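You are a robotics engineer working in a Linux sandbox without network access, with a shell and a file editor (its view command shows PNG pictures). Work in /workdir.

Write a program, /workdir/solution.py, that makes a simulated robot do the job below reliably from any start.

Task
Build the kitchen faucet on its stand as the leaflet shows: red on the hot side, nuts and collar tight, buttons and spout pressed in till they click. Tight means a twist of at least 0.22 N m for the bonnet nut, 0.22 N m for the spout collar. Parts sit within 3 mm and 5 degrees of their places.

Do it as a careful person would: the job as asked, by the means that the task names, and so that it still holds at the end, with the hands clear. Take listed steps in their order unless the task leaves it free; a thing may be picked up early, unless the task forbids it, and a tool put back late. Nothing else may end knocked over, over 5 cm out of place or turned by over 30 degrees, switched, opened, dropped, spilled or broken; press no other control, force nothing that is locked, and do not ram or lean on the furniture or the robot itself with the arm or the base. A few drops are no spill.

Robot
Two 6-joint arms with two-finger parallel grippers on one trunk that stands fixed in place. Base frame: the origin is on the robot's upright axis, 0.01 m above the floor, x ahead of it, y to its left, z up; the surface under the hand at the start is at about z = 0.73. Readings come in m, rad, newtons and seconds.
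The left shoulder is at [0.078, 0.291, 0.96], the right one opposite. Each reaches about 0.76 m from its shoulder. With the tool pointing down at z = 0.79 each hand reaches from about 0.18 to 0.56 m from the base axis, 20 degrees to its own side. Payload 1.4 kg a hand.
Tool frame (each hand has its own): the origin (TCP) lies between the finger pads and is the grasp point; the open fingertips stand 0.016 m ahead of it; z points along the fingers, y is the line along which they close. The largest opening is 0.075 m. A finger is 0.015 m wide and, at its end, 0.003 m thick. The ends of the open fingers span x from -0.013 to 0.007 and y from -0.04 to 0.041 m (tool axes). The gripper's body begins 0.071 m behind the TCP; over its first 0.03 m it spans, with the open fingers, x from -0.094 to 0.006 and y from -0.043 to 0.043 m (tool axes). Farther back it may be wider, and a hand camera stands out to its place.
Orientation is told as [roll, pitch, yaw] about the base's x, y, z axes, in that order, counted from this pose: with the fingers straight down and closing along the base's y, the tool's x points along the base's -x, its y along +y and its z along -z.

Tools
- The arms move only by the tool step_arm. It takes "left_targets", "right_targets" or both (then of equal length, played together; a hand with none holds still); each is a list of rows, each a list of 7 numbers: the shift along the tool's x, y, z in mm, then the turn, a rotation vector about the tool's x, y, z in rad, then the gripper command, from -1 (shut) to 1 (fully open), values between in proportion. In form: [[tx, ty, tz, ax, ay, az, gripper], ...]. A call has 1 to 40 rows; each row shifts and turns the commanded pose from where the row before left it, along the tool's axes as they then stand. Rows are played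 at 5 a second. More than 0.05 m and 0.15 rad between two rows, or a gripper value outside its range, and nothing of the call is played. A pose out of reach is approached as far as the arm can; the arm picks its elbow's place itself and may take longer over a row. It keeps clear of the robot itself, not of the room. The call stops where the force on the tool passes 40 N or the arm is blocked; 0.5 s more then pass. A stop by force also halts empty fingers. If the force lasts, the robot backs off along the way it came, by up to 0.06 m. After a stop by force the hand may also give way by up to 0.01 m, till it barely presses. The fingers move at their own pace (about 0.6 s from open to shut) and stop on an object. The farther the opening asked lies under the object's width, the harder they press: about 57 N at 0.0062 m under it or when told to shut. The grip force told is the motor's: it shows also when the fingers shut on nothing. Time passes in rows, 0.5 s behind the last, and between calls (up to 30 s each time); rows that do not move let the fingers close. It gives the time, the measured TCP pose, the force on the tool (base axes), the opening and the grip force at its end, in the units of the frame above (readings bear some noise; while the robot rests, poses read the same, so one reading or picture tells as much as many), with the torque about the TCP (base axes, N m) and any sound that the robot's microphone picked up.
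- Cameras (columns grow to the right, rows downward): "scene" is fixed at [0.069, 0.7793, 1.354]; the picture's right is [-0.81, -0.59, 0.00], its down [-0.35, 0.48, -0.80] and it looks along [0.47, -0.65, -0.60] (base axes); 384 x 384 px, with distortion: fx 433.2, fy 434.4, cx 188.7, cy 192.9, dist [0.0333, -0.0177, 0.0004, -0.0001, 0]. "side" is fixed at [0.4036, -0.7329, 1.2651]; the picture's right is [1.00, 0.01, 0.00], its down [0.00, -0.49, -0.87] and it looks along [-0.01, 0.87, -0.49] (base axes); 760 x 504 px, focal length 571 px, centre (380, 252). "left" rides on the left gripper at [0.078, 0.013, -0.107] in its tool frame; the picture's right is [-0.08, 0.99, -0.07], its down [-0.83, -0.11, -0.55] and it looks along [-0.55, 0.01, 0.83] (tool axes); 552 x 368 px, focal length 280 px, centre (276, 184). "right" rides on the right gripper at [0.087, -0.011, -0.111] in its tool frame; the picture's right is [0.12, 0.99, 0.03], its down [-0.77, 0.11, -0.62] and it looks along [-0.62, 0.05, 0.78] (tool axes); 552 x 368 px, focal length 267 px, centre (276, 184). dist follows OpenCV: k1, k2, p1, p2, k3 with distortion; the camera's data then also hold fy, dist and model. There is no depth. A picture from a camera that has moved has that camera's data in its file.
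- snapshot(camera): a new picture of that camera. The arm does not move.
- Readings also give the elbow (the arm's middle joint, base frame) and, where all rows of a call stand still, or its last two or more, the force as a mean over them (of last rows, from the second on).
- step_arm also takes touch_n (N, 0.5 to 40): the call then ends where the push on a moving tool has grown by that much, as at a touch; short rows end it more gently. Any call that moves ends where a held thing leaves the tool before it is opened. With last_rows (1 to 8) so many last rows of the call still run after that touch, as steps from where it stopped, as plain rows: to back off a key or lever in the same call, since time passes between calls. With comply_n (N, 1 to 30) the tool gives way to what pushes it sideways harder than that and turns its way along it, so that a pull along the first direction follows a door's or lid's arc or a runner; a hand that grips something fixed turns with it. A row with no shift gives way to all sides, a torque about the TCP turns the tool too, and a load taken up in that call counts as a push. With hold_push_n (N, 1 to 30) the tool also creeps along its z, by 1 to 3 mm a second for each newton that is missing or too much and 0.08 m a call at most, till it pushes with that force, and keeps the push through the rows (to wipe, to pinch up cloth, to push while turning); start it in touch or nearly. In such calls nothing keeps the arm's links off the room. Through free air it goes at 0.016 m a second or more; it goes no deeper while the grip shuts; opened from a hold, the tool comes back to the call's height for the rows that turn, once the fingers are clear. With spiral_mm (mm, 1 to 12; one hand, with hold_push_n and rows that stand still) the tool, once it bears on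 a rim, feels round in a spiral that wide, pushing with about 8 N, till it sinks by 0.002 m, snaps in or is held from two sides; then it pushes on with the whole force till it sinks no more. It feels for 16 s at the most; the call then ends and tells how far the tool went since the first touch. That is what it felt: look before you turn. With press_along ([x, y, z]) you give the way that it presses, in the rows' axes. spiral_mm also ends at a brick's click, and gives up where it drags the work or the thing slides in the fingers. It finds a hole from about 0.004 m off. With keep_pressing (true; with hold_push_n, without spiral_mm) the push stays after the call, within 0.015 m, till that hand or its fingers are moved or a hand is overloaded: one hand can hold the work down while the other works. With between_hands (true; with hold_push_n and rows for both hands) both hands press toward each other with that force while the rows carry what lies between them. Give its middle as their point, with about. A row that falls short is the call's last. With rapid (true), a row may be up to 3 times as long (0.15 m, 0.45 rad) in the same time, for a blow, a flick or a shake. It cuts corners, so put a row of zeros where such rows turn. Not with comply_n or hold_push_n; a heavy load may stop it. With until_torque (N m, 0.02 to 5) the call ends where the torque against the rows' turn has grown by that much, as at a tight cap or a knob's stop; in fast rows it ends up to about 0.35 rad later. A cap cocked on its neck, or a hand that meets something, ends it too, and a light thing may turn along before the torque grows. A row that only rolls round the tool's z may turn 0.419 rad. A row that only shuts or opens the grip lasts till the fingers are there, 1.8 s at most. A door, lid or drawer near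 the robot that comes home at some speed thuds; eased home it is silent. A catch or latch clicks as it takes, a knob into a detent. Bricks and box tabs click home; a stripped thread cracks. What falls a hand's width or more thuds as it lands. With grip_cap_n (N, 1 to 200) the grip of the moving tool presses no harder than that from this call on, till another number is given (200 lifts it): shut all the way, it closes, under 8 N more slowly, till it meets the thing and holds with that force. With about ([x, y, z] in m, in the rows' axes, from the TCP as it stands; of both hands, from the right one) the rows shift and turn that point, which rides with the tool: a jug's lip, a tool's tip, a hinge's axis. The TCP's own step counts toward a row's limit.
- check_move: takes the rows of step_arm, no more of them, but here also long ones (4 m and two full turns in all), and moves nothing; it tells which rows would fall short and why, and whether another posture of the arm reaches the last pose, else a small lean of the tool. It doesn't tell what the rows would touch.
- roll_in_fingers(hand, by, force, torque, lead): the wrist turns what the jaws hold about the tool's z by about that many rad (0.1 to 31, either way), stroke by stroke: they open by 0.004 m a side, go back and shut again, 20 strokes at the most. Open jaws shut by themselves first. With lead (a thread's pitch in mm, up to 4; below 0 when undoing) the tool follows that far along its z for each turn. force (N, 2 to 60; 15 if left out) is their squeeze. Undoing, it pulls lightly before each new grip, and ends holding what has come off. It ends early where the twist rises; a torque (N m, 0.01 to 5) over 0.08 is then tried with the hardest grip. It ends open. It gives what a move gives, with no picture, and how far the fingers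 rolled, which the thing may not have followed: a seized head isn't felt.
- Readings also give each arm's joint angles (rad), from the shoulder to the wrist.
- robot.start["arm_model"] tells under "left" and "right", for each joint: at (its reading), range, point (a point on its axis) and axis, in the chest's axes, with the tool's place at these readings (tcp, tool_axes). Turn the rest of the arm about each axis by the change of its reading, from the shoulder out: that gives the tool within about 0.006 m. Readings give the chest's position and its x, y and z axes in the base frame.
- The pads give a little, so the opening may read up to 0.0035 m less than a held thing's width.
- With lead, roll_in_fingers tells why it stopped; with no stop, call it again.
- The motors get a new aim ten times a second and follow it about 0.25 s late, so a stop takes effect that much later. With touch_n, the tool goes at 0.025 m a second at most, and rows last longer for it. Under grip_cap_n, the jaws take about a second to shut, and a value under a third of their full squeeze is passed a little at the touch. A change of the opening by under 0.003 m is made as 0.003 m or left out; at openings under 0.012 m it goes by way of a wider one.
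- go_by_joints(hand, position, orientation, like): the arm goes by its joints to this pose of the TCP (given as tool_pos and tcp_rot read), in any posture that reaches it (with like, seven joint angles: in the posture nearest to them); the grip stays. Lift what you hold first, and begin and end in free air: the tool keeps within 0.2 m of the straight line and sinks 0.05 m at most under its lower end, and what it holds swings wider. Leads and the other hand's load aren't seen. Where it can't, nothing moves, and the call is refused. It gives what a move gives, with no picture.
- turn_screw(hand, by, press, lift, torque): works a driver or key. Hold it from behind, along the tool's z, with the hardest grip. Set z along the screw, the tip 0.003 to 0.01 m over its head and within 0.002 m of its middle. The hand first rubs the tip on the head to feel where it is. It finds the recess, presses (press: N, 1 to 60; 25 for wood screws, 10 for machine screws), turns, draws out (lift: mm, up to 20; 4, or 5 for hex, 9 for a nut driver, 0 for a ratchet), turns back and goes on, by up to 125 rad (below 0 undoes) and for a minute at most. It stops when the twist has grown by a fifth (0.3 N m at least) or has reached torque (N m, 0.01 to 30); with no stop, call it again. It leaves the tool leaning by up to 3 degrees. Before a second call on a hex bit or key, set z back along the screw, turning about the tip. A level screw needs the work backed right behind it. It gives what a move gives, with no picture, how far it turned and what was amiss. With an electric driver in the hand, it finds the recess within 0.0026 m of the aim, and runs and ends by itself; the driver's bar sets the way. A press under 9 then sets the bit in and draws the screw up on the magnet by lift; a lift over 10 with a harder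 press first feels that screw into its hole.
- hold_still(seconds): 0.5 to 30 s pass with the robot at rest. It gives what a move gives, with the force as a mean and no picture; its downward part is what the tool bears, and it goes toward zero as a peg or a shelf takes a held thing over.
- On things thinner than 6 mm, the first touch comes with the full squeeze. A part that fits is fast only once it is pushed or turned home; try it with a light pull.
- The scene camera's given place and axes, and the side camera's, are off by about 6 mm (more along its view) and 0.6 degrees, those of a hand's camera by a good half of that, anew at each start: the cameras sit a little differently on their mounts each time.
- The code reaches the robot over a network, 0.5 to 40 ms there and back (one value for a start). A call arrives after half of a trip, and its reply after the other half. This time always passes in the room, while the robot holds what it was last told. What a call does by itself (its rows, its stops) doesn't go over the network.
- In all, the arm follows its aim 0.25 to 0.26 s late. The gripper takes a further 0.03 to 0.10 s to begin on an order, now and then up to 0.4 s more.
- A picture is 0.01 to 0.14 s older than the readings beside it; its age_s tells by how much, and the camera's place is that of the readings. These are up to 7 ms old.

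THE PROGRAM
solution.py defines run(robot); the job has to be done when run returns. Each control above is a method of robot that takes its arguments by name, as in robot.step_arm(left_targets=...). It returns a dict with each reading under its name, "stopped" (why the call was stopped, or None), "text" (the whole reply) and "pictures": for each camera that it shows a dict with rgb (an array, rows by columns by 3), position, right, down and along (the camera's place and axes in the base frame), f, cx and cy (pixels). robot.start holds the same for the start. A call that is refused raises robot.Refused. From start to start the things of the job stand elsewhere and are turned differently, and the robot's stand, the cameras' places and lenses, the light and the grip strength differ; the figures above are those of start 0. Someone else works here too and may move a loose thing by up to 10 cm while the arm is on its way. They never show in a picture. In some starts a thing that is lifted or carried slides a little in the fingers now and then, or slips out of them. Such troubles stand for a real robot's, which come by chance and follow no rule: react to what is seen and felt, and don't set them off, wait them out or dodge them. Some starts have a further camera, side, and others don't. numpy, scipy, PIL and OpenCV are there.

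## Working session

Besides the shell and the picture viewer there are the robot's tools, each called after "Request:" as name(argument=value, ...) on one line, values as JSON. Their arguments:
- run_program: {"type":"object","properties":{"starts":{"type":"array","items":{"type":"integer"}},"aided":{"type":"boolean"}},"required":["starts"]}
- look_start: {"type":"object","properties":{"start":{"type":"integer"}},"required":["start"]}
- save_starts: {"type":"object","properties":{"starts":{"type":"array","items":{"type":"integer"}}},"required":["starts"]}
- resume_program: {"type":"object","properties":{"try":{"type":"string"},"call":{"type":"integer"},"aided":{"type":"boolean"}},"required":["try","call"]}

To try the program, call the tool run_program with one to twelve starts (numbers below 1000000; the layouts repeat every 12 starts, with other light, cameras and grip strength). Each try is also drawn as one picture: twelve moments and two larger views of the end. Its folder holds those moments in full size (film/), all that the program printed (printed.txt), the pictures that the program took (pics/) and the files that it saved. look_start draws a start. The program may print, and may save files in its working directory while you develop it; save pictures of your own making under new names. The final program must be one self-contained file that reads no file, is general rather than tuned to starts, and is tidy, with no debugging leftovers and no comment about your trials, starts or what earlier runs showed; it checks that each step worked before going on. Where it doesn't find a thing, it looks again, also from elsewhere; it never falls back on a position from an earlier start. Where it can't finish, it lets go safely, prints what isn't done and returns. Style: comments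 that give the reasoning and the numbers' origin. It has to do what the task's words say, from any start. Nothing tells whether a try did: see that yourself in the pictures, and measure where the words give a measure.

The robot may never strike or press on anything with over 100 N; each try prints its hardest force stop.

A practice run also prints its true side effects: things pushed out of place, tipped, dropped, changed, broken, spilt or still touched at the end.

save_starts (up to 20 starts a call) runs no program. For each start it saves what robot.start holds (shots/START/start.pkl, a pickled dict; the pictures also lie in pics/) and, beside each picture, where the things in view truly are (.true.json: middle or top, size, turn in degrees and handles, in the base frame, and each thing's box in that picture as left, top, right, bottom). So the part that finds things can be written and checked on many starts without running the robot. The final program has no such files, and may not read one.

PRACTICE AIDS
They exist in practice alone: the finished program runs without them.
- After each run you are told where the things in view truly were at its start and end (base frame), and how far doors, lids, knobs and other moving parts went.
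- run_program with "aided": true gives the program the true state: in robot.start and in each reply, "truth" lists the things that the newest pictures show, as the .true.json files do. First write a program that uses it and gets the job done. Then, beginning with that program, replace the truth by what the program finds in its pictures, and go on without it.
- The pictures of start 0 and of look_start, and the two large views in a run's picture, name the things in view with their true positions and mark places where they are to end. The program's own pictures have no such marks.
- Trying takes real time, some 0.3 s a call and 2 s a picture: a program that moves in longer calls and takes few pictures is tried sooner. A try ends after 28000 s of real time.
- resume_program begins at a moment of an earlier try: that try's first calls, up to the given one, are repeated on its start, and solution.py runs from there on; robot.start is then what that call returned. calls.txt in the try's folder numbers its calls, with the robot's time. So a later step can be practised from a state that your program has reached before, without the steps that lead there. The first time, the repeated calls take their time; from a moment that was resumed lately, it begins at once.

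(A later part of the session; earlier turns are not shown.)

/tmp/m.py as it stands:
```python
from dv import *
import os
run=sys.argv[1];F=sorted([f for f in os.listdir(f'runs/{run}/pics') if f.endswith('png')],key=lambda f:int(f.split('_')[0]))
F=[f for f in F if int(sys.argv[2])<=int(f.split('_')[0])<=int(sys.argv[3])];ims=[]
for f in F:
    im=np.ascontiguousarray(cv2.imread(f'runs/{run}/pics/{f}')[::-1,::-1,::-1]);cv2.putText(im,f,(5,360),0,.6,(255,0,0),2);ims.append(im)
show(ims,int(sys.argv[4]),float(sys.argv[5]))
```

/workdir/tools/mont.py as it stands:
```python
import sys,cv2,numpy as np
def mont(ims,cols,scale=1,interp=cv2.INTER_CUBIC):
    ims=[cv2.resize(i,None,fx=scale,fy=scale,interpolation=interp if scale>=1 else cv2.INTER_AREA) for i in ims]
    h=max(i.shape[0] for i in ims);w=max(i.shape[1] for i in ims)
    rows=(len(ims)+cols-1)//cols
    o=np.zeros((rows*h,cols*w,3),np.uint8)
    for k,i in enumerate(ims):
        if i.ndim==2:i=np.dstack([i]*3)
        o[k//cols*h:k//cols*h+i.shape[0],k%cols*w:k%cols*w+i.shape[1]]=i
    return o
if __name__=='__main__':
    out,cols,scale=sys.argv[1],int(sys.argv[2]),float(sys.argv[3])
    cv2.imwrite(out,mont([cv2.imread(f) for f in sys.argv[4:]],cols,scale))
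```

View /workdir/v/b.png

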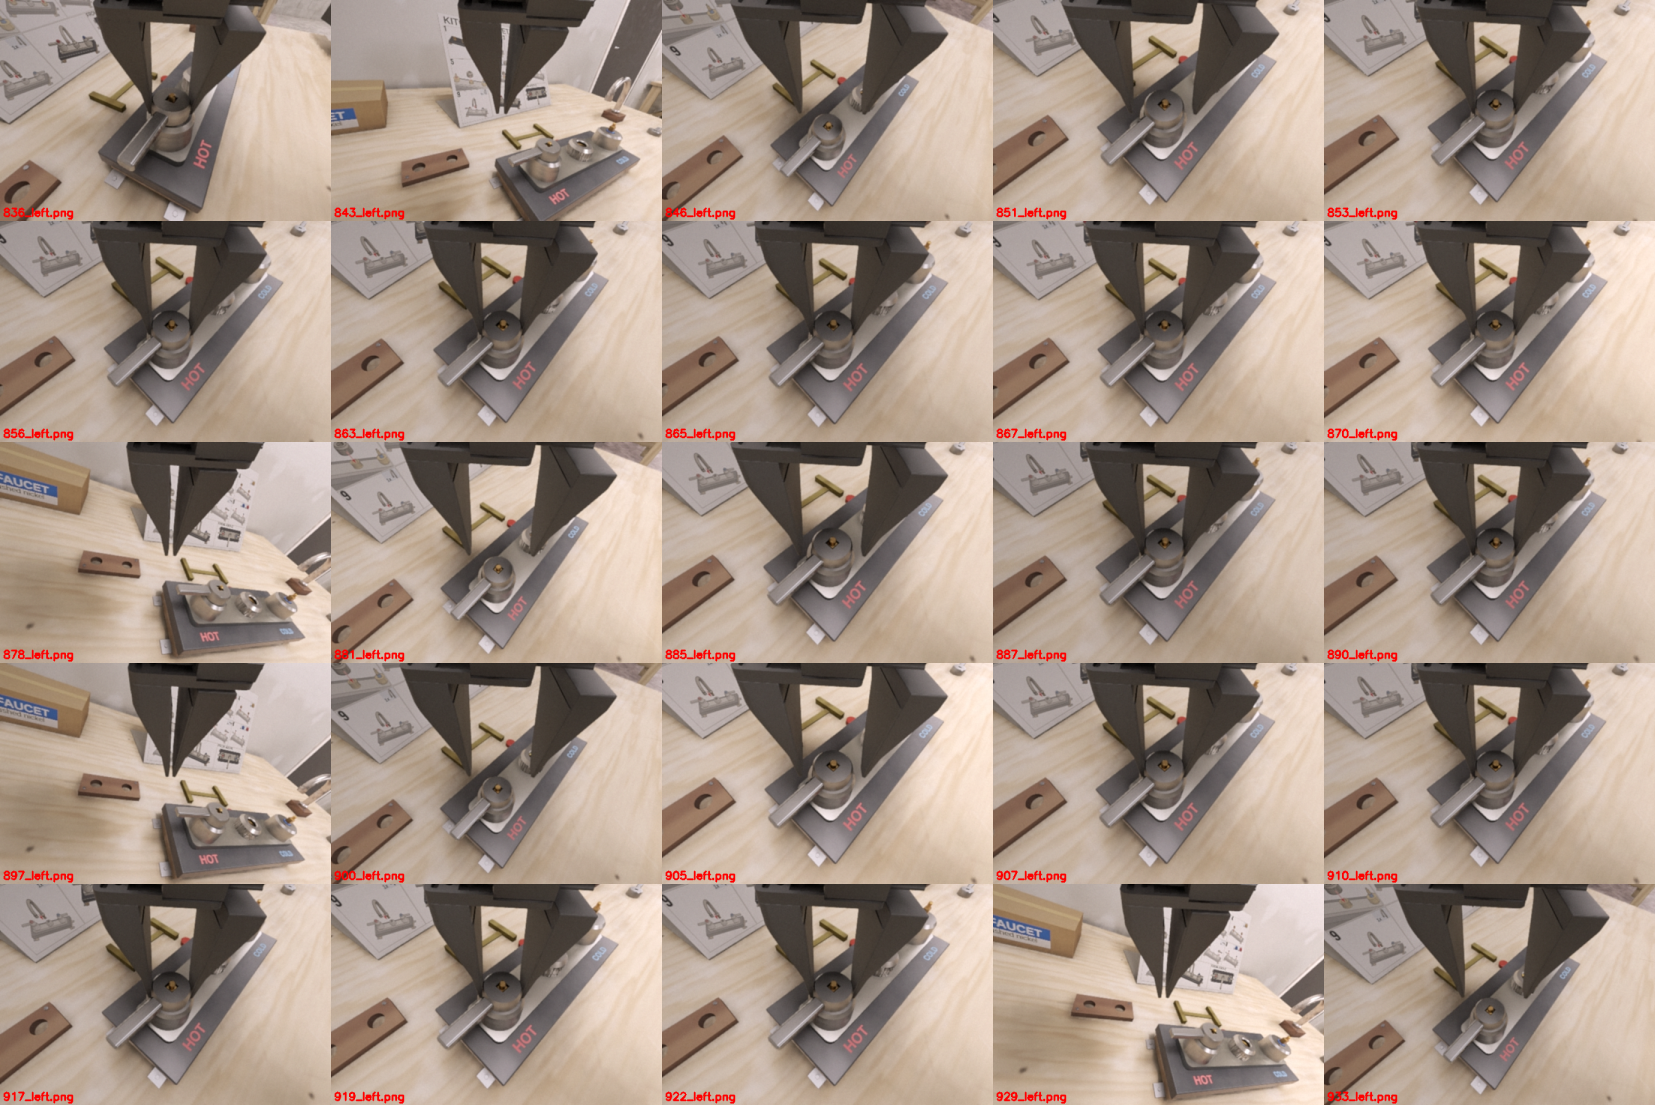

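```bash
cd /workdir; ./py /tmp/m.py 056_start144 893 1063 7 0.5; cp v/a.png v/b.png; cat src/40_view.py; cat dev/dv.py 2>/dev/null || find . -name dv.py | head
```

```text
# ---------------------------------------------------------------------------------------------
# Pictures
# ---------------------------------------------------------------------------------------------

EDGE_CONTRAST = 0.02  # slope of log brightness per pixel at which an edge counts half
HUES = {"red": (1, -0.8, -0.2), "blue": (-0.8, -0.2, 1)}  # as weights of red, green and blue


def edge_field(tones):
    """Edges as vectors at twice their angle, so that light-dark and dark-light add up."""
    gx, gy = (cv2.Scharr(tones, -1, d, 1 - d, scale=1 / 32) for d in (0, 1))
    v = cv2.merge([cv2.transform(c, np.ones((1, 3))) for c in (gx * gx - gy * gy, 2 * gx * gy)])
    size = np.sqrt(cv2.magnitude(*cv2.split(v)))[..., None]
    return v / (size * (size + 2 * EDGE_CONTRAST) + 1e-9)


class View:
    """A hand camera's picture with the camera's pose (columns: right, down, along)."""

    def __init__(self, picture, arm):
        self.rgb = np.ascontiguousarray(picture["rgb"])
        self.f = picture["f"]
        self.centre = np.array([picture["cx"], picture["cy"]]) - 0.5  # in pixel indices
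        if arm.mount is None:
            axes = np.column_stack([picture["right"], picture["down"], picture["along"]])
            arm.mount = inv(arm.told) @ pose(picture["position"], rotvec(axes))
        self.arm, self.readings, self.width = arm, arm.q - arm.offset, arm.width
        self.errors = np.zeros(6)  # of these very readings, as far as they are known
        self.place_camera()

    def place_camera(self):
        self.q = self.readings + self.arm.offset + self.errors
        self.pose = forward(self.arm.base, self.q) @ self.arm.mount

    @property
    def eye(self):
        return self.pose[:3, 3]

    @property
    def tool(self):
        return self.pose @ inv(self.arm.mount)

    def project(self, points):
        local = (points - self.eye) @ self.pose[:3, :3]
        return local[..., :2] / np.maximum(local[..., 2:], 0.01) * self.f + self.centre

    def rays(self, pixels):
        """Sight lines in the camera's own axes."""
        return unit(np.c_[(pixels - self.centre) / self.f, np.ones(len(pixels))])

    def uncovered(self, solids):
        """1 where none of the solids, given by their corners, is in the picture."""
        bare = np.ones(self.rgb.shape[:2], np.uint8)
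        for corners in solids:
            if ((corners - self.eye) @ self.pose[:3, 2]).min() > 0.01:
                outline = self.project(corners).round().astype(np.int32)
                cv2.fillConvexPoly(bare, cv2.convexHull(outline), 0)
        return bare

    @cached_property
    def free(self):
        """1 where the picture is not covered by the hand itself."""
        free = self.uncovered([apply(self.tool, corners) for corners in hand_solids(self.width)])
        return cv2.erode(free, np.ones((5, 5), np.uint8), borderValue=0)

    def sample(self, image, points):
        column, row = self.project(points).round().astype(int).T
        return image[row.clip(0, image.shape[0] - 1), column.clip(0, image.shape[1] - 1)]

    def shows(self, points):
        return self.sample(self.free, points) > 0

    def sees(self, points, things):
        """Which points it shows, and not behind any of the things."""
        return self.shows(points) & ~np.any([thing.hides(points, self.eye, 0) for thing in things],
                                            axis=0)

    def hues(self, points, colour):
        """How much more of a colour there is at the points than in most of the picture."""
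        hue = self.tones @ np.float32(HUES[colour])
        return self.sample(hue, points) - np.median(hue[::4, ::4])

    @cached_property
    def marks(self):
        """SIFT features: their sight lines, their looks and roughly where they meet the table."""
        keys, looks = cv2.SIFT_create(1200, contrastThreshold=0.008).detectAndCompute(
            cv2.cvtColor(self.rgb, cv2.COLOR_RGB2GRAY), self.free)
        if len(keys) < 20:
            return None
        rays = self.rays(np.array([k.pt for k in keys]) - 0.25)  # SIFT reports 1/4 px too much
        down = rays @ self.pose[:3, :3].T
        spots = self.eye + down * ((TABLE - self.eye[2]) / np.minimum(down[:, 2:], -0.15))
        return rays, np.sqrt(looks / looks.sum(axis=1, keepdims=True)), spots[:, :2]

    @cached_property
    def tones(self):
        """Log colours, whose differences are alike in light and shade."""
        return cv2.GaussianBlur(np.log(self.rgb.astype(np.float32) + 60), (0, 0), 0.6)

    def weighted(self, known):
        """The tones with a fourth channel: how well each pixel shows the table. What lies on
        the outline of a known thing is most likely that thing."""
        rows, columns = np.indices(self.free.shape)
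        steep = -self.rays(np.c_[columns.ravel(), rows.ravel()]) @ self.pose[2, :3]
        bare = self.uncovered([apply(thing.pose, solid.points * thing.size)
                               for thing in known for solid in thing.shape.solids])
        weight = np.maximum(steep - 0.3, 0).reshape(rows.shape) ** 2 * self.free * (0.1 + bare)
        return np.dstack([self.tones, weight.astype(np.float32)])

    @cached_property
    def gradients(self):
        return [cv2.Scharr(self.tones, -1, dx, 1 - dx, scale=1 / 32) for dx in (1, 0)]

    def slopes(self, pixels):
        pixels = pixels.astype(np.float32)
        return np.concatenate([cv2.remap(g, pixels, None, cv2.INTER_CUBIC)
                               for g in self.gradients], axis=-1)


./tools/dv.py
```

View /workdir/v/b.png

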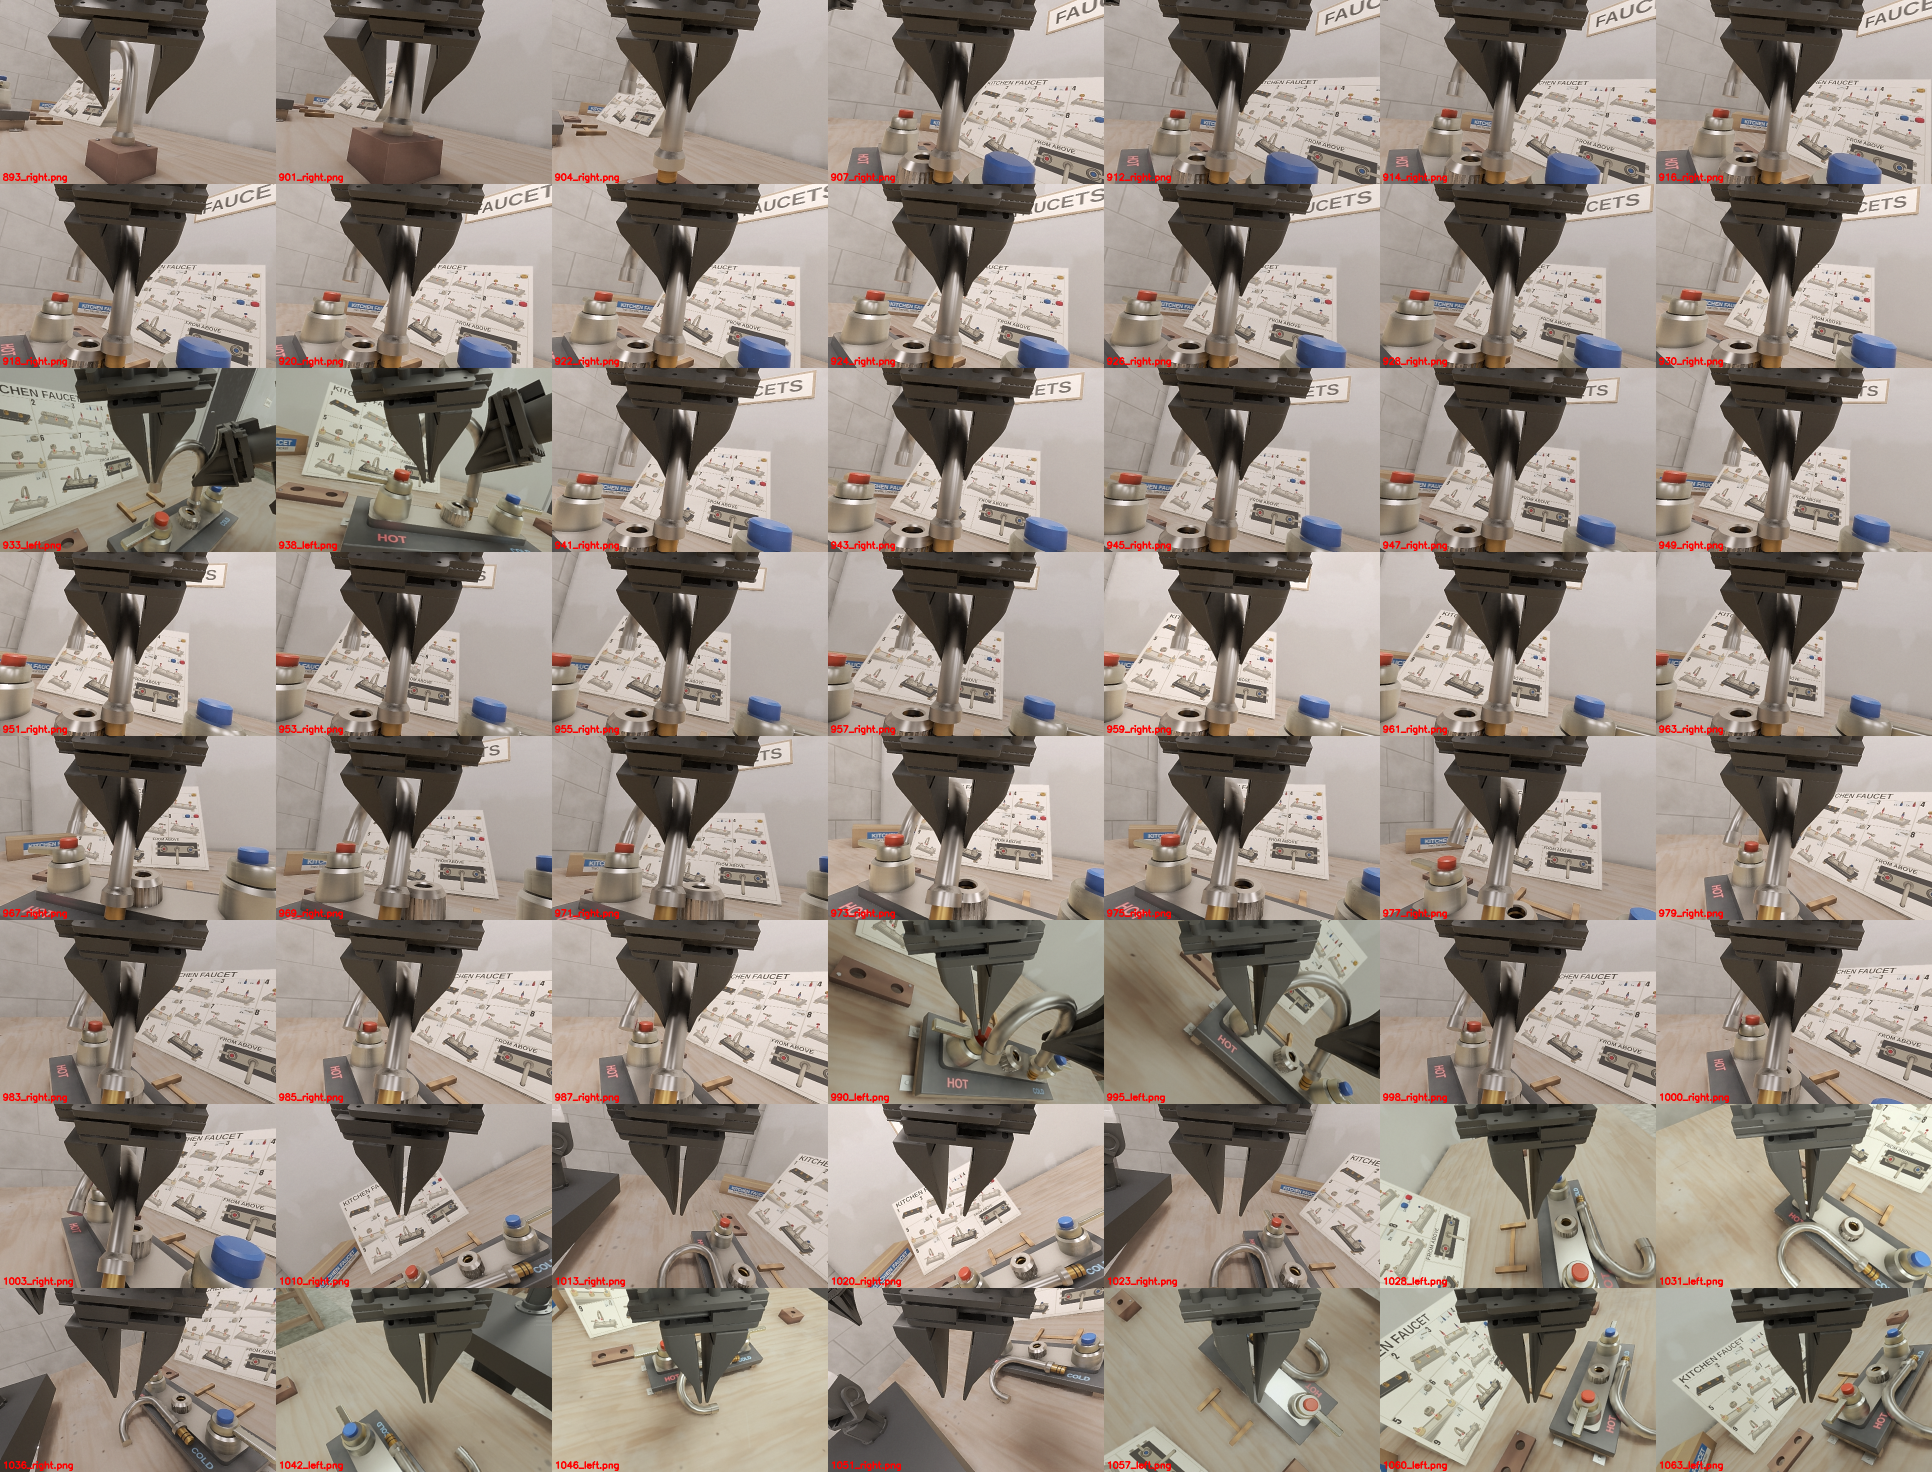

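```bash
cd /workdir; cat tools/dv.py; cat src/50_fit.py; cat runs/056_start144/pics/907_right.json
```

```text
import sys,pickle,glob;sys.path[:0]=['/workdir','/workdir/tools']
from sol import *
import sol
from mont import mont
np.set_printoptions(precision=1,suppress=True,linewidth=200)
def getlog(run):
    return pickle.load(open(glob.glob(f'/workdir/runs/{run}*/log.pkl')[0] if not glob.glob(f'/workdir/runs/{run}/log.pkl') else f'/workdir/runs/{run}/log.pkl','rb'))
def dec(p): return {**p,'rgb':cv2.imdecode(np.frombuffer(p['rgb'],np.uint8),1)}
def show(ims,cols,scale=1,name='a'): cv2.imwrite(f'/workdir/v/{name}.png',mont([i[...,::-1] if i.ndim==3 else i for i in ims],cols,scale))
sol.dbg=print
class FakeRobot:
    def __init__(s,st): s.start=st
def loadviews(run,raw=True):
    "views with uncalibrated poses (raw) or as the program had them"
    L=getlog(run);rb=FakeRobot(L[0][2]);arms={h:Arm(rb,h) for h in('left','right')};V=[]
    for i,(n,kw,r,x) in enumerate(L):
        if 'time' in r:
            for a in arms.values(): a.read(r)
        if 'cp' in x:
            T=np.eye(4);T[:3,:3]=x['cR'];T[:3,3]=x['cp'];arms[x['h']].aim=inverse(arms[x['h']].base,T)
        if n=='snapshot' and kw['camera'] in arms:
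            a=arms[kw['camera']]
            if 'aim' in x: a.aim=x['aim']
            if not raw: a.offset=x['offset'];a.mount=x['mount']
            v=View(dec(r['pictures'][a.side]),a);v.call=i;v.x=x;v.truth=r.get('truth');V.append(v)
    return L,list(arms.values()),V
def overlay(v,things,half=None,out=300,others=(),centre=None):
    S=[Sighting(t,v,list(others)+list(things)) for t in things]
    P=[s.outline()[1] for s in S]
    c=centre if centre is not None else ((P[0].min(0)+P[0].max(0))/2 if len(P[0]) else v.project(things[0].place))
    if half is None: half=np.ptp(P[0],axis=0).max()/2+8 if len(P[0]) else 50
    k=out/(2*half);M=np.array([[k,0,out/2-k*c[0]],[0,k,out/2-k*c[1]]])
    im=cv2.warpAffine(v.rgb,M,(out,out),flags=cv2.INTER_CUBIC)
    for p,col in zip(P,[(0,255,0),(0,255,255),(255,0,255)]*20):
        for u in p@M[:,:2].T+M[:,2]: cv2.circle(im,tuple((u*16).round().astype(int)),10,col,-1,cv2.LINE_AA,4)
    return np.ascontiguousarray(im[::-1,::-1])
import warnings;warnings.filterwarnings('ignore',message='.*slice.*')
def ortho(T,z,xr,yr,k,W):
    x,y=np.meshgrid(np.arange(-xr,xr,1/k),np.arange(-yr,yr,1/k),indexing='ij');P=apply(T,np.stack([-x,-y,z+0*x],-1)*MM);a=[];
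    for v in W:
        p=v.project(P).astype(np.float32);im=cv2.remap(v.rgb,p,None,1).astype(np.float32);im[cv2.remap(v.free,p,None,0)==0]=np.nan;a.append(im)
    im=np.nan_to_num(np.nanmean(a,0)).astype(np.uint8);im[::10*k,::4]=255;im[::4,::10*k]=255;return im
def groups(pairs,reach=1.2,minn=15):
    "pairs: list of Sighting; per edge group the sideways(out)/up correction in mm"
    sh=pairs[0].thing.shape;gid=np.repeat(np.arange(len(sh.groups)),sh.groups);rows=[]
    for s in pairs:
        if not len(s):continue
        t,v=s.thing,s.view;w,p,n=s.outline();e=sh.edges[s.index]
        d=np.where(e[:,6:]!=0,unit(s.points-e[:,:3]),unit(np.cross(e[:,3:6],UP)))@t.pose[:3,:3].T
        rows.append((s,p,n,gid[s.index],np.c_[((v.project(w+d*MM)-p)*n).sum(1),((v.project(w+t.pose[:3,2]*MM)-p)*n).sum(1)]))
    X=np.zeros((len(sh.groups),2));G=np.concatenate([r[3] for r in rows]);J=np.vstack([r[4] for r in rows])
    for it in range(6):
        o,m=map(np.concatenate,zip(*[s.peaks(p+n*(j*X[g]).sum(1)[:,None],n,reach if it<3 else .9) for s,p,n,g,j in rows]))
        for g in set(G):
            k=G==g;A=J[k]*m[k,None];X[g]+=np.linalg.solve(A.T@A+np.eye(2)*.3,A.T@(o[k]*m[k]))
    for g in sorted(set(G)):
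        e=sh.edges[gid==g];c=e[:,:3].mean(0)/MM;k=G==g
        if k.sum()>=minn: print(f"  {t.kind} g{g} c=({c[0]:.1f},{c[1]:.1f},{c[2]:.1f})",f"sil {e[0,6]/MM:.1f}" if e[0,6] else ('line' if abs(e[0,3:6]@e[len(e)//3,3:6])>.999 else f"r={norm(e[:,:3]/MM-c).mean():.1f}"),f"n={k.sum()} m={m[k].mean():.2f} out {X[g,0]:+.1f} up {X[g,1]:+.1f}")
def truethings(T,size=None):
    "truth list -> Things"
    out=[]
    if size is None: size=[t['size'][0]/.2615 for t in T if 'plate' in t['name']][0]
    for t in T:
        k=t['name'].split()[-1];c=np.array(t['centre']);a=np.radians(t['yaw'])
        if k in('leaflet','carton'):continue
        c[2]=t['foot_top_z'][0]
        if k in('plate','cartridge','spout'):a+=np.pi/2
        P=pose(c,[0,0,a])
        if k=='lever':P=P@pose([-.0255*size,0,0])
        if k=='spout':P=P@pose([.0535*size,0,0])
        out.append(Thing(k,P,size,{'hot':'red','cold':'blue'}.get(t['name'].split()[0])));out[-1].tilt=t['tilt']
    return out
def mkthing(k,P,size,c,added):
    t=Thing(k,P,size,c)
    for kk,T in added:t.shape=t.shape.joined(SHAPES[kk],T)
    return t
def getview(L,i):
    "the view of call i as the program had it, and the things it noted"
    n,kw,r,x=L[i];a=Arm(FakeRobot(L[0][2]),x['side']);a.errors=x['errors'];a.mount=x['mount'];a.motors=x['motors'];a.aim=x['aim'];a.width=x['width']
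    v=View(dec(r['pictures'][a.side]),a);v.pose=x.get('pose',v.pose);v.call=i;v.truth=r.get('truth');return v,[mkthing(*t) for t in x.get('things',[])]
def full(L,i,k=1.5,marks=True):
    v,T=getview(L,i);im=cv2.resize(v.rgb,None,fx=k,fy=k,interpolation=cv2.INTER_CUBIC)
    for t,col in zip(T if marks else [],[(0,255,0),(0,255,255),(255,0,255)]*9):
        s=Sighting(t,v,T)
        if len(s):
            for u in (s.outline()[1]+.5)*k-.5: cv2.circle(im,tuple((u*16).round().astype(int)),9,col,-1,cv2.LINE_AA,4)
    cv2.putText(im,str(i),(5,20),0,.6,(255,255,0),2);return im
class Replay:
    "gives the logged replies in order"
    class Refused(Exception):pass
    def __init__(s,L): s.L=L;s.i=0;s.start=L[0][2]
    def __getattr__(s,n):
        def f(**kw):
            s.i+=1;m,_,r,_=s.L[s.i];assert m==n,(s.i,m,n)
            return {**r,'pictures':{c:dec(p) for c,p in r['pictures'].items()}}
        return f
def swept(run):
    L=getlog(run);R=Replay(L);arms=[Arm(R,h) for h in('left','right')];return L,arms,sweep(arms)
def alltruth(L,upto=66):
    T={}
    for e in L[:upto]:
        for t in e[2].get('truth') or []:
            if not any(k[0]==t['name'] and norm(np.array(k[1:])-t['centre'][:2])<.01 for k in T):T[(t['name'],*t['centre'][:2])]=t
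    return truethings(list(T.values()))
import resource
def mem(): return resource.getrusage(0).ru_maxrss//1024
def newrobot(arms):
    r=Shape().box(-150, 177, -447, 447, 795, 872)
    for a in arms:r.turned([(74, 860), (74, 1050)], *a.foot[:2] / MM)
    return r.solids
def state(run,key=None):
    "the scene kept at a STATE call"
    g=dict(vars(sol));exec(open('/workdir/dev/rec.py').read().split('def keep')[1].join(['import pickle\ndef keep','']).split('job=run')[0],g)
    L=getlog(run);D=pickle.load(open(f'/workdir/runs/{run}/states.pkl','rb'));key=key or min(D)
    S,more=g['restore'](FakeRobot({**L[0][2],**{k:v for e in L[:key+1] for k,v in e[2].items() if k[:5] in('left_','right')}}),D[key]);S.robot=newrobot(S.arms)
    if key==min(D):S.find_table_spots()
    else:S.table_spots=state(run).table_spots
    return S
def scene_at(n,step):
    "layout n, planned up to that step (parts taken in y order)"
    import os
    f=f'/tmp/e_{n}.pkl';d=sol.dbg;sol.dbg=lambda*a:0
    if not os.path.exists(f):
        S,T=pickle.load(open(f'/tmp/d_008_start{n}.pkl','rb'))
        for t in T:
            if not any(t.name==u.name and norm((t.place-u.place)[:2])<.02 for u in S.things):t.pose[2,3]=S.table;S.things.append(t)
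        S.wanted=Counter();S.last_seen={};S.find_tall_things();S.hot_side();S.find_table_spots();S.views=S.rays=[];pickle.dump(S,open(f,'wb'))
    S=pickle.load(open(f,'rb'));sol.dbg=d
    S.wanted=Counter();S.last_seen={};S.failed_tools=[];S.robot=newrobot(S.arms)
    for a in S.arms:a.jaws=1;a.grip=None
    for t in S.things:t.shape=SHAPES[t.kind]
    S.things+=[u for t in S.things if t.kind=='plate' for u in S.support(t)]
    for k,c,y in STEPS[:step+1]:
        seat=Seat(S,k,c,y);p=locate(seat)
        if (k,c,y)==STEPS[step]:return S,seat,p
        S.things.remove(p);S.stand.shape=S.stand.carrying(p.at(seat.pose)).shape
# ---------------------------------------------------------------------------------------------
# Fitting a shape's edges to pictures
# ---------------------------------------------------------------------------------------------

class Thing:
    """A shape at a pose and size."""

    def __init__(self, kind, at, size, colour=None):
        self.kind, self.pose, self.size, self.colour = kind, at, size, colour
        self.shape, self.name = SHAPES[kind], (kind, colour)

    def __str__(self):
        return f"{self.colour} {self.kind}" if self.colour else self.kind

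    @property
    def place(self):
        return self.pose[:3, 3]

    @property
    def middle(self):
        return self.point(*WEIGHTS[self.kind][1])

    @property
    def marks(self):
        """A few points on its edges."""
        return apply(self.pose, self.shape.edges[::12, :3] * self.size)

    @property
    def fallen(self):
        return self.pose[2, 2] < 0.7

    def laid(self, T, spot):
        """The thing turned as in T, resting at a spot's height with its middle over it."""
        bottom = apply(T, self.shape.skin * self.size)[:, 2].min()
        return self.at(pose(spot - np.r_[self.at(T).middle[:2], bottom]) @ T)

    def at(self, T):
        twin = copy(self)
        twin.pose = T
        return twin

    def carrying(self, other):
        """A thing made of this one and another, as they stand."""
        both, T = self.at(self.pose), inv(self.pose) @ other.pose
        both.shape = self.shape.joined(other.shape, pose(T[:3, 3] / self.size, rotvec(T[:3, :3])))
        return both

    def local(self, points):
        return (points - self.place) @ self.pose[:3, :3] / self.size

    def point(self, x, y, z):
        return apply(self.pose, np.array([x, y, z]) * MM * self.size)

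    def distance(self, points, far=0.03):
        """Clearance of each point from the thing, up to far."""
        points, least = self.local(points), np.full(points.shape[:-1], far / self.size)
        for solid in self.shape.solids:
            near = norm(points - solid.middle) < solid.radius + least
            least[near] = np.minimum(least[near], solid.distance(points[near]))
        return least * self.size

    def hides(self, points, eye, swell):
        points, eye = self.local(points), self.local(eye)
        hidden, lines = np.zeros(len(points), bool), unit(points - eye)
        for solid in self.shape.solids:
            to = solid.middle - eye
            near = ~hidden & (to @ to - (lines @ to) ** 2 < (solid.radius + 2 * abs(swell)) ** 2)
            if near.any():
                hidden[near] = solid.hides(points[near], eye, swell)
        return hidden


class Sighting:
    """Those edges of a thing that a view can see, past the hand and the other things."""

    def __init__(self, thing, view, others=()):
        self.thing, self.view = thing, view
        edges, eye = thing.shape.edges, thing.local(view.eye)
        self.index = np.arange(len(edges))[::max(1, int(norm(eye) / 0.17))]
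        edges = edges[self.index]
        along, radius = edges[:, 3:6], edges[:, 6:]
        toward = eye - edges[:, :3]
        toward -= along * (toward * along).sum(axis=1, keepdims=True)
        share = np.minimum(np.abs(radius) / (norm(toward)[:, None] + 1e-9), 1)
        toward = unit(toward)
        points = edges[:, :3] + np.abs(radius) * share * toward \
            + radius * np.sqrt(1 - share ** 2) * np.cross(along, toward)
        world = apply(thing.pose, points * thing.size)
        seen = (share[:, 0] < 0.6) & view.shows(world)
        for other in (thing, *[o for o in others if o is not thing]):
            if seen.any():
                swell = (-0.3 if other is thing else 0.8) * MM
                seen[seen] = ~other.hides(world[seen], view.eye, swell)
        self.points, self.along, self.most = points[seen], along[seen], len(seen)
        self.index = self.index[seen]

    def __len__(self):
        return len(self.points)

    def outline(self):
        """The samples in the room and in the picture, with the edges' normals there."""
        world = apply(self.thing.pose, self.points * self.thing.size)
        pixels = self.view.project(world)
        ahead = self.view.project(world + self.along @ self.thing.pose[:3, :3].T * 1e-4)
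        return world, pixels, unit(ahead - pixels) @ [[0, 1], [-1, 0]]

    def profiles(self, pixels, normals, steps):
        """Across each edge: the slope that way, and how well the picture's edge lines up."""
        slope = self.view.slopes(pixels[:, None] + normals[:, None] * steps[:, None])
        nx, ny = normals.T[..., None, None]
        across = norm(slope[..., :3] * nx + slope[..., 3:] * ny)
        return across, (across / (norm(slope) + 1e-9)) ** 6

    def peaks(self, pixels, normals, reach):
        """For each sample, the offset (px) of the likeliest edge across it, and its merit."""
        steps = np.arange(-int(3 * reach) - 2, int(3 * reach) + 3) * PROFILE_STEP
        across, lined_up = self.profiles(pixels, normals, steps)
        before, here, after = across[:, :-2], across[:, 1:-1], across[:, 2:]
        offset = steps[1:-1] + PROFILE_STEP / 2 * (before - after) \
            / np.minimum(before - 2 * here + after, -1e-9)
        merit = np.where((here >= before) & (here > after), here / (here + EDGE_CONTRAST)
                         * lined_up[:, 1:-1] / (1 + (offset / reach) ** 2), 0)
        best = np.arange(len(pixels)), merit.argmax(axis=1)
        return np.where(merit[best] > 0, offset[best], 0), merit[best]

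    def merit(self, reach=1.0):
        """Near 0 on bare wood, 0.5 and more where the edges are there."""
        return self.peaks(*self.outline()[1:], reach)[1] if len(self) else np.zeros(0)

    def pulls(self, world, pixels, normals):
        """How far (px) each edge moves with the thing's shift, turn and growth."""
        view, lever = self.view, world - self.thing.place
        depth = (world - view.eye) @ view.pose[:3, 2]
        pull = np.c_[normals * view.f, -(normals * (pixels - view.centre)).sum(axis=1)]
        pull = pull @ view.pose[:3, :3].T / depth[:, None]
        return np.c_[pull, np.cross(lever, pull), (lever * pull).sum(axis=1)]

    def equations(self, reach):
        """Normal equations for the thing's shift, turn and growth."""
        if not len(self):
            return np.zeros((7, 7)), np.zeros(7)
        outline = self.outline()
        offset, merit = self.peaks(*outline[1:], reach)
        J, weight = self.pulls(*outline), (merit / (0.7 * reach)) ** 2
        return J.T @ (J * weight[:, None]), J.T @ (offset * weight)


PROFILE_STEP = 0.6  # px


def spread(sideways, height, lean, yaw):
    """The covariance of a pose that may well be off by so many mm and degrees."""
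    return np.diag(np.r_[np.array([sideways, sideways, height]) * MM,
                         np.radians([lean, lean, yaw])] ** 2)


def search(sightings, covariance):
    """The step, from a grid over all likely ones, that lays most edges on slopes."""
    sightings = [(s, s.outline()) for s in sightings if len(s) > 5]
    if not sightings:
        return np.zeros(6)
    root = np.linalg.cholesky(covariance)
    J = np.vstack([s.pulls(*outline)[:, :6] for s, outline in sightings]) @ root
    sizes, ways = np.linalg.svd(J / np.sqrt(len(J)), full_matrices=False)[1:]
    mesh = 0.6  # px by which the edges move from one trial to the next
    while np.prod(2 * np.floor(2.6 * sizes / mesh) + 1) > 4000:
        mesh *= 1.1
    trials = np.array(list(product(*[np.arange(-n, n + 1) * mesh / max(size, 1e-9) for size in sizes
                                     for n in [int(2.6 * size / mesh)]]))) @ ways
    trials = trials[norm(trials) < 3]
    some = np.arange(0, len(J), 1 + len(J) // 700)
    at = (trials @ J[some].T / PROFILE_STEP).round().astype(int)
    far = np.abs(at).max() + 2
    across, lined_up = np.concatenate(
        [s.profiles(*outline[1:], np.arange(-far, far + 1) * PROFILE_STEP)
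         for s, outline in sightings], axis=1)
    merit = ndimage.gaussian_filter1d(across / (across + 2 * EDGE_CONTRAST) * lined_up, mesh)
    score = merit[some, at + far].mean(axis=1) * (1 - 0.012 * norm(trials) ** 2)
    return root @ trials[score.argmax()]


def merit_of(sightings, reach=1.0):
    return np.concatenate([s.merit(reach) for s in sightings] + [np.zeros(5)]).mean()


def likeliest(ways, views, others):
    """Of many poses of a thing, the one whose edges lie nearest to those in the views."""
    return max(ways, key=lambda way: merit_of([Sighting(way, view, others) for view in views], 2))


def likeliest_about(ways, views, others, far):
    """Like likeliest, but each pose is also tried up to so far aside."""
    shifts = np.array(list(product(*[np.arange(-far, far, 1.5 * MM)] * 2, [0])))
    fields, found = [cv2.GaussianBlur(edge_field(view.tones), (0, 0), 1.3) for view in views], []
    for way in ways:
        scores = [np.zeros((len(shifts), 5))]
        for view, field in zip(views, fields):
            world, _, normals = (each[::2] for each in Sighting(way, view, others).outline())
            column, row = normals.T
            scores.append((view.sample(field, world[:, None] + shifts)
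                           * np.c_[row ** 2 - column ** 2, 2 * row * column]).sum(axis=2))
        score = np.hstack(scores).mean(axis=1)
        found.append((score.max(), way.at(pose(shifts[score.argmax()]) @ way.pose)))
    return max(found, key=FIRST)[1]


def fit(thing, views, covariance, others=()):
    """Moves a thing onto its edges in the views; returns the merit of the fit."""
    expected, prior = thing.pose, inv(covariance)
    thing.pose = moved(expected, search([Sighting(thing, v, others) for v in views], covariance))
    sightings = [Sighting(thing, view, others) for view in views]
    for reach in (2, 1.5, 1, 1, 0.8):
        H, g = prior.copy(), prior @ gap(thing.pose, expected)
        for sighting in sightings:
            dH, dg = sighting.equations(reach)
            H, g = H + dH[:6, :6], g + dg[:6]
        thing.pose = moved(thing.pose, np.linalg.solve(H, g))
    return merit_of(sightings)


LUGS = np.array(list(product((-13.5, -12, 12, 13.5), (-1.5, 0, 1.5), (20, 21.5, 23)))) * MM


def lugs_show(cartridge, view, others):
    """From -1 to 1: whether its colour is seen where its lugs stand out from its outline."""
    eye = cartridge.local(view.eye)
    outside = np.abs(unit((LUGS - eye)[:, :2]) @ [eye[1], -eye[0]]) > 10.7 * MM
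    points = apply(cartridge.pose, LUGS * cartridge.size)
    seen = outside & view.sees(points, others)
    neck = max(view.hues(cartridge.point(0, 0, 30)[None], cartridge.colour)[0], 0.15)
    return np.mean(seen * (2 * np.clip(view.hues(points, cartridge.colour) / neck, 0, 1) - 1))


def fit_loose(thing, views, covariance, others):
    """Like fit. A cartridge looks much the same at any turn, so all turns are tried, and the
    lugs' colour has a say."""
    merit = fit(thing, views, covariance, others)
    if thing.kind != "cartridge" or merit < 0.25:
        return merit
    fits = []
    for turn in np.arange(-6, 6) * np.pi / 12:
        turned = thing.at(thing.pose @ spin(2, turn))
        merit = fit(turned, views, spread(0.7, 0.7, 0.2, 4), others)
        colour = np.mean([lugs_show(turned, view, others) for view in views])
        fits.append((merit + 0.06 * colour + 0.01 * (turn == 0), merit, turned.pose))
    merit, thing.pose = max(fits, key=FIRST)[1:]
    return merit


def carried(lever):
    """Takes a shift and turn at one point to those at a point that far from it."""
    K = np.eye(6)
    K[:3, 3:] = -np.cross(np.eye(3), lever)
    return K


{"position": [0.4441, -0.0079, 0.8616], "right": [-0.8945, 0.4191, -0.1556], "down": [-0.1763, -0.0107, 0.9843], "along": [0.4109, 0.9079, 0.0834], "f": 292.3, "cx": 276.0, "cy": 184.0, "age_s": 0.044}
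```

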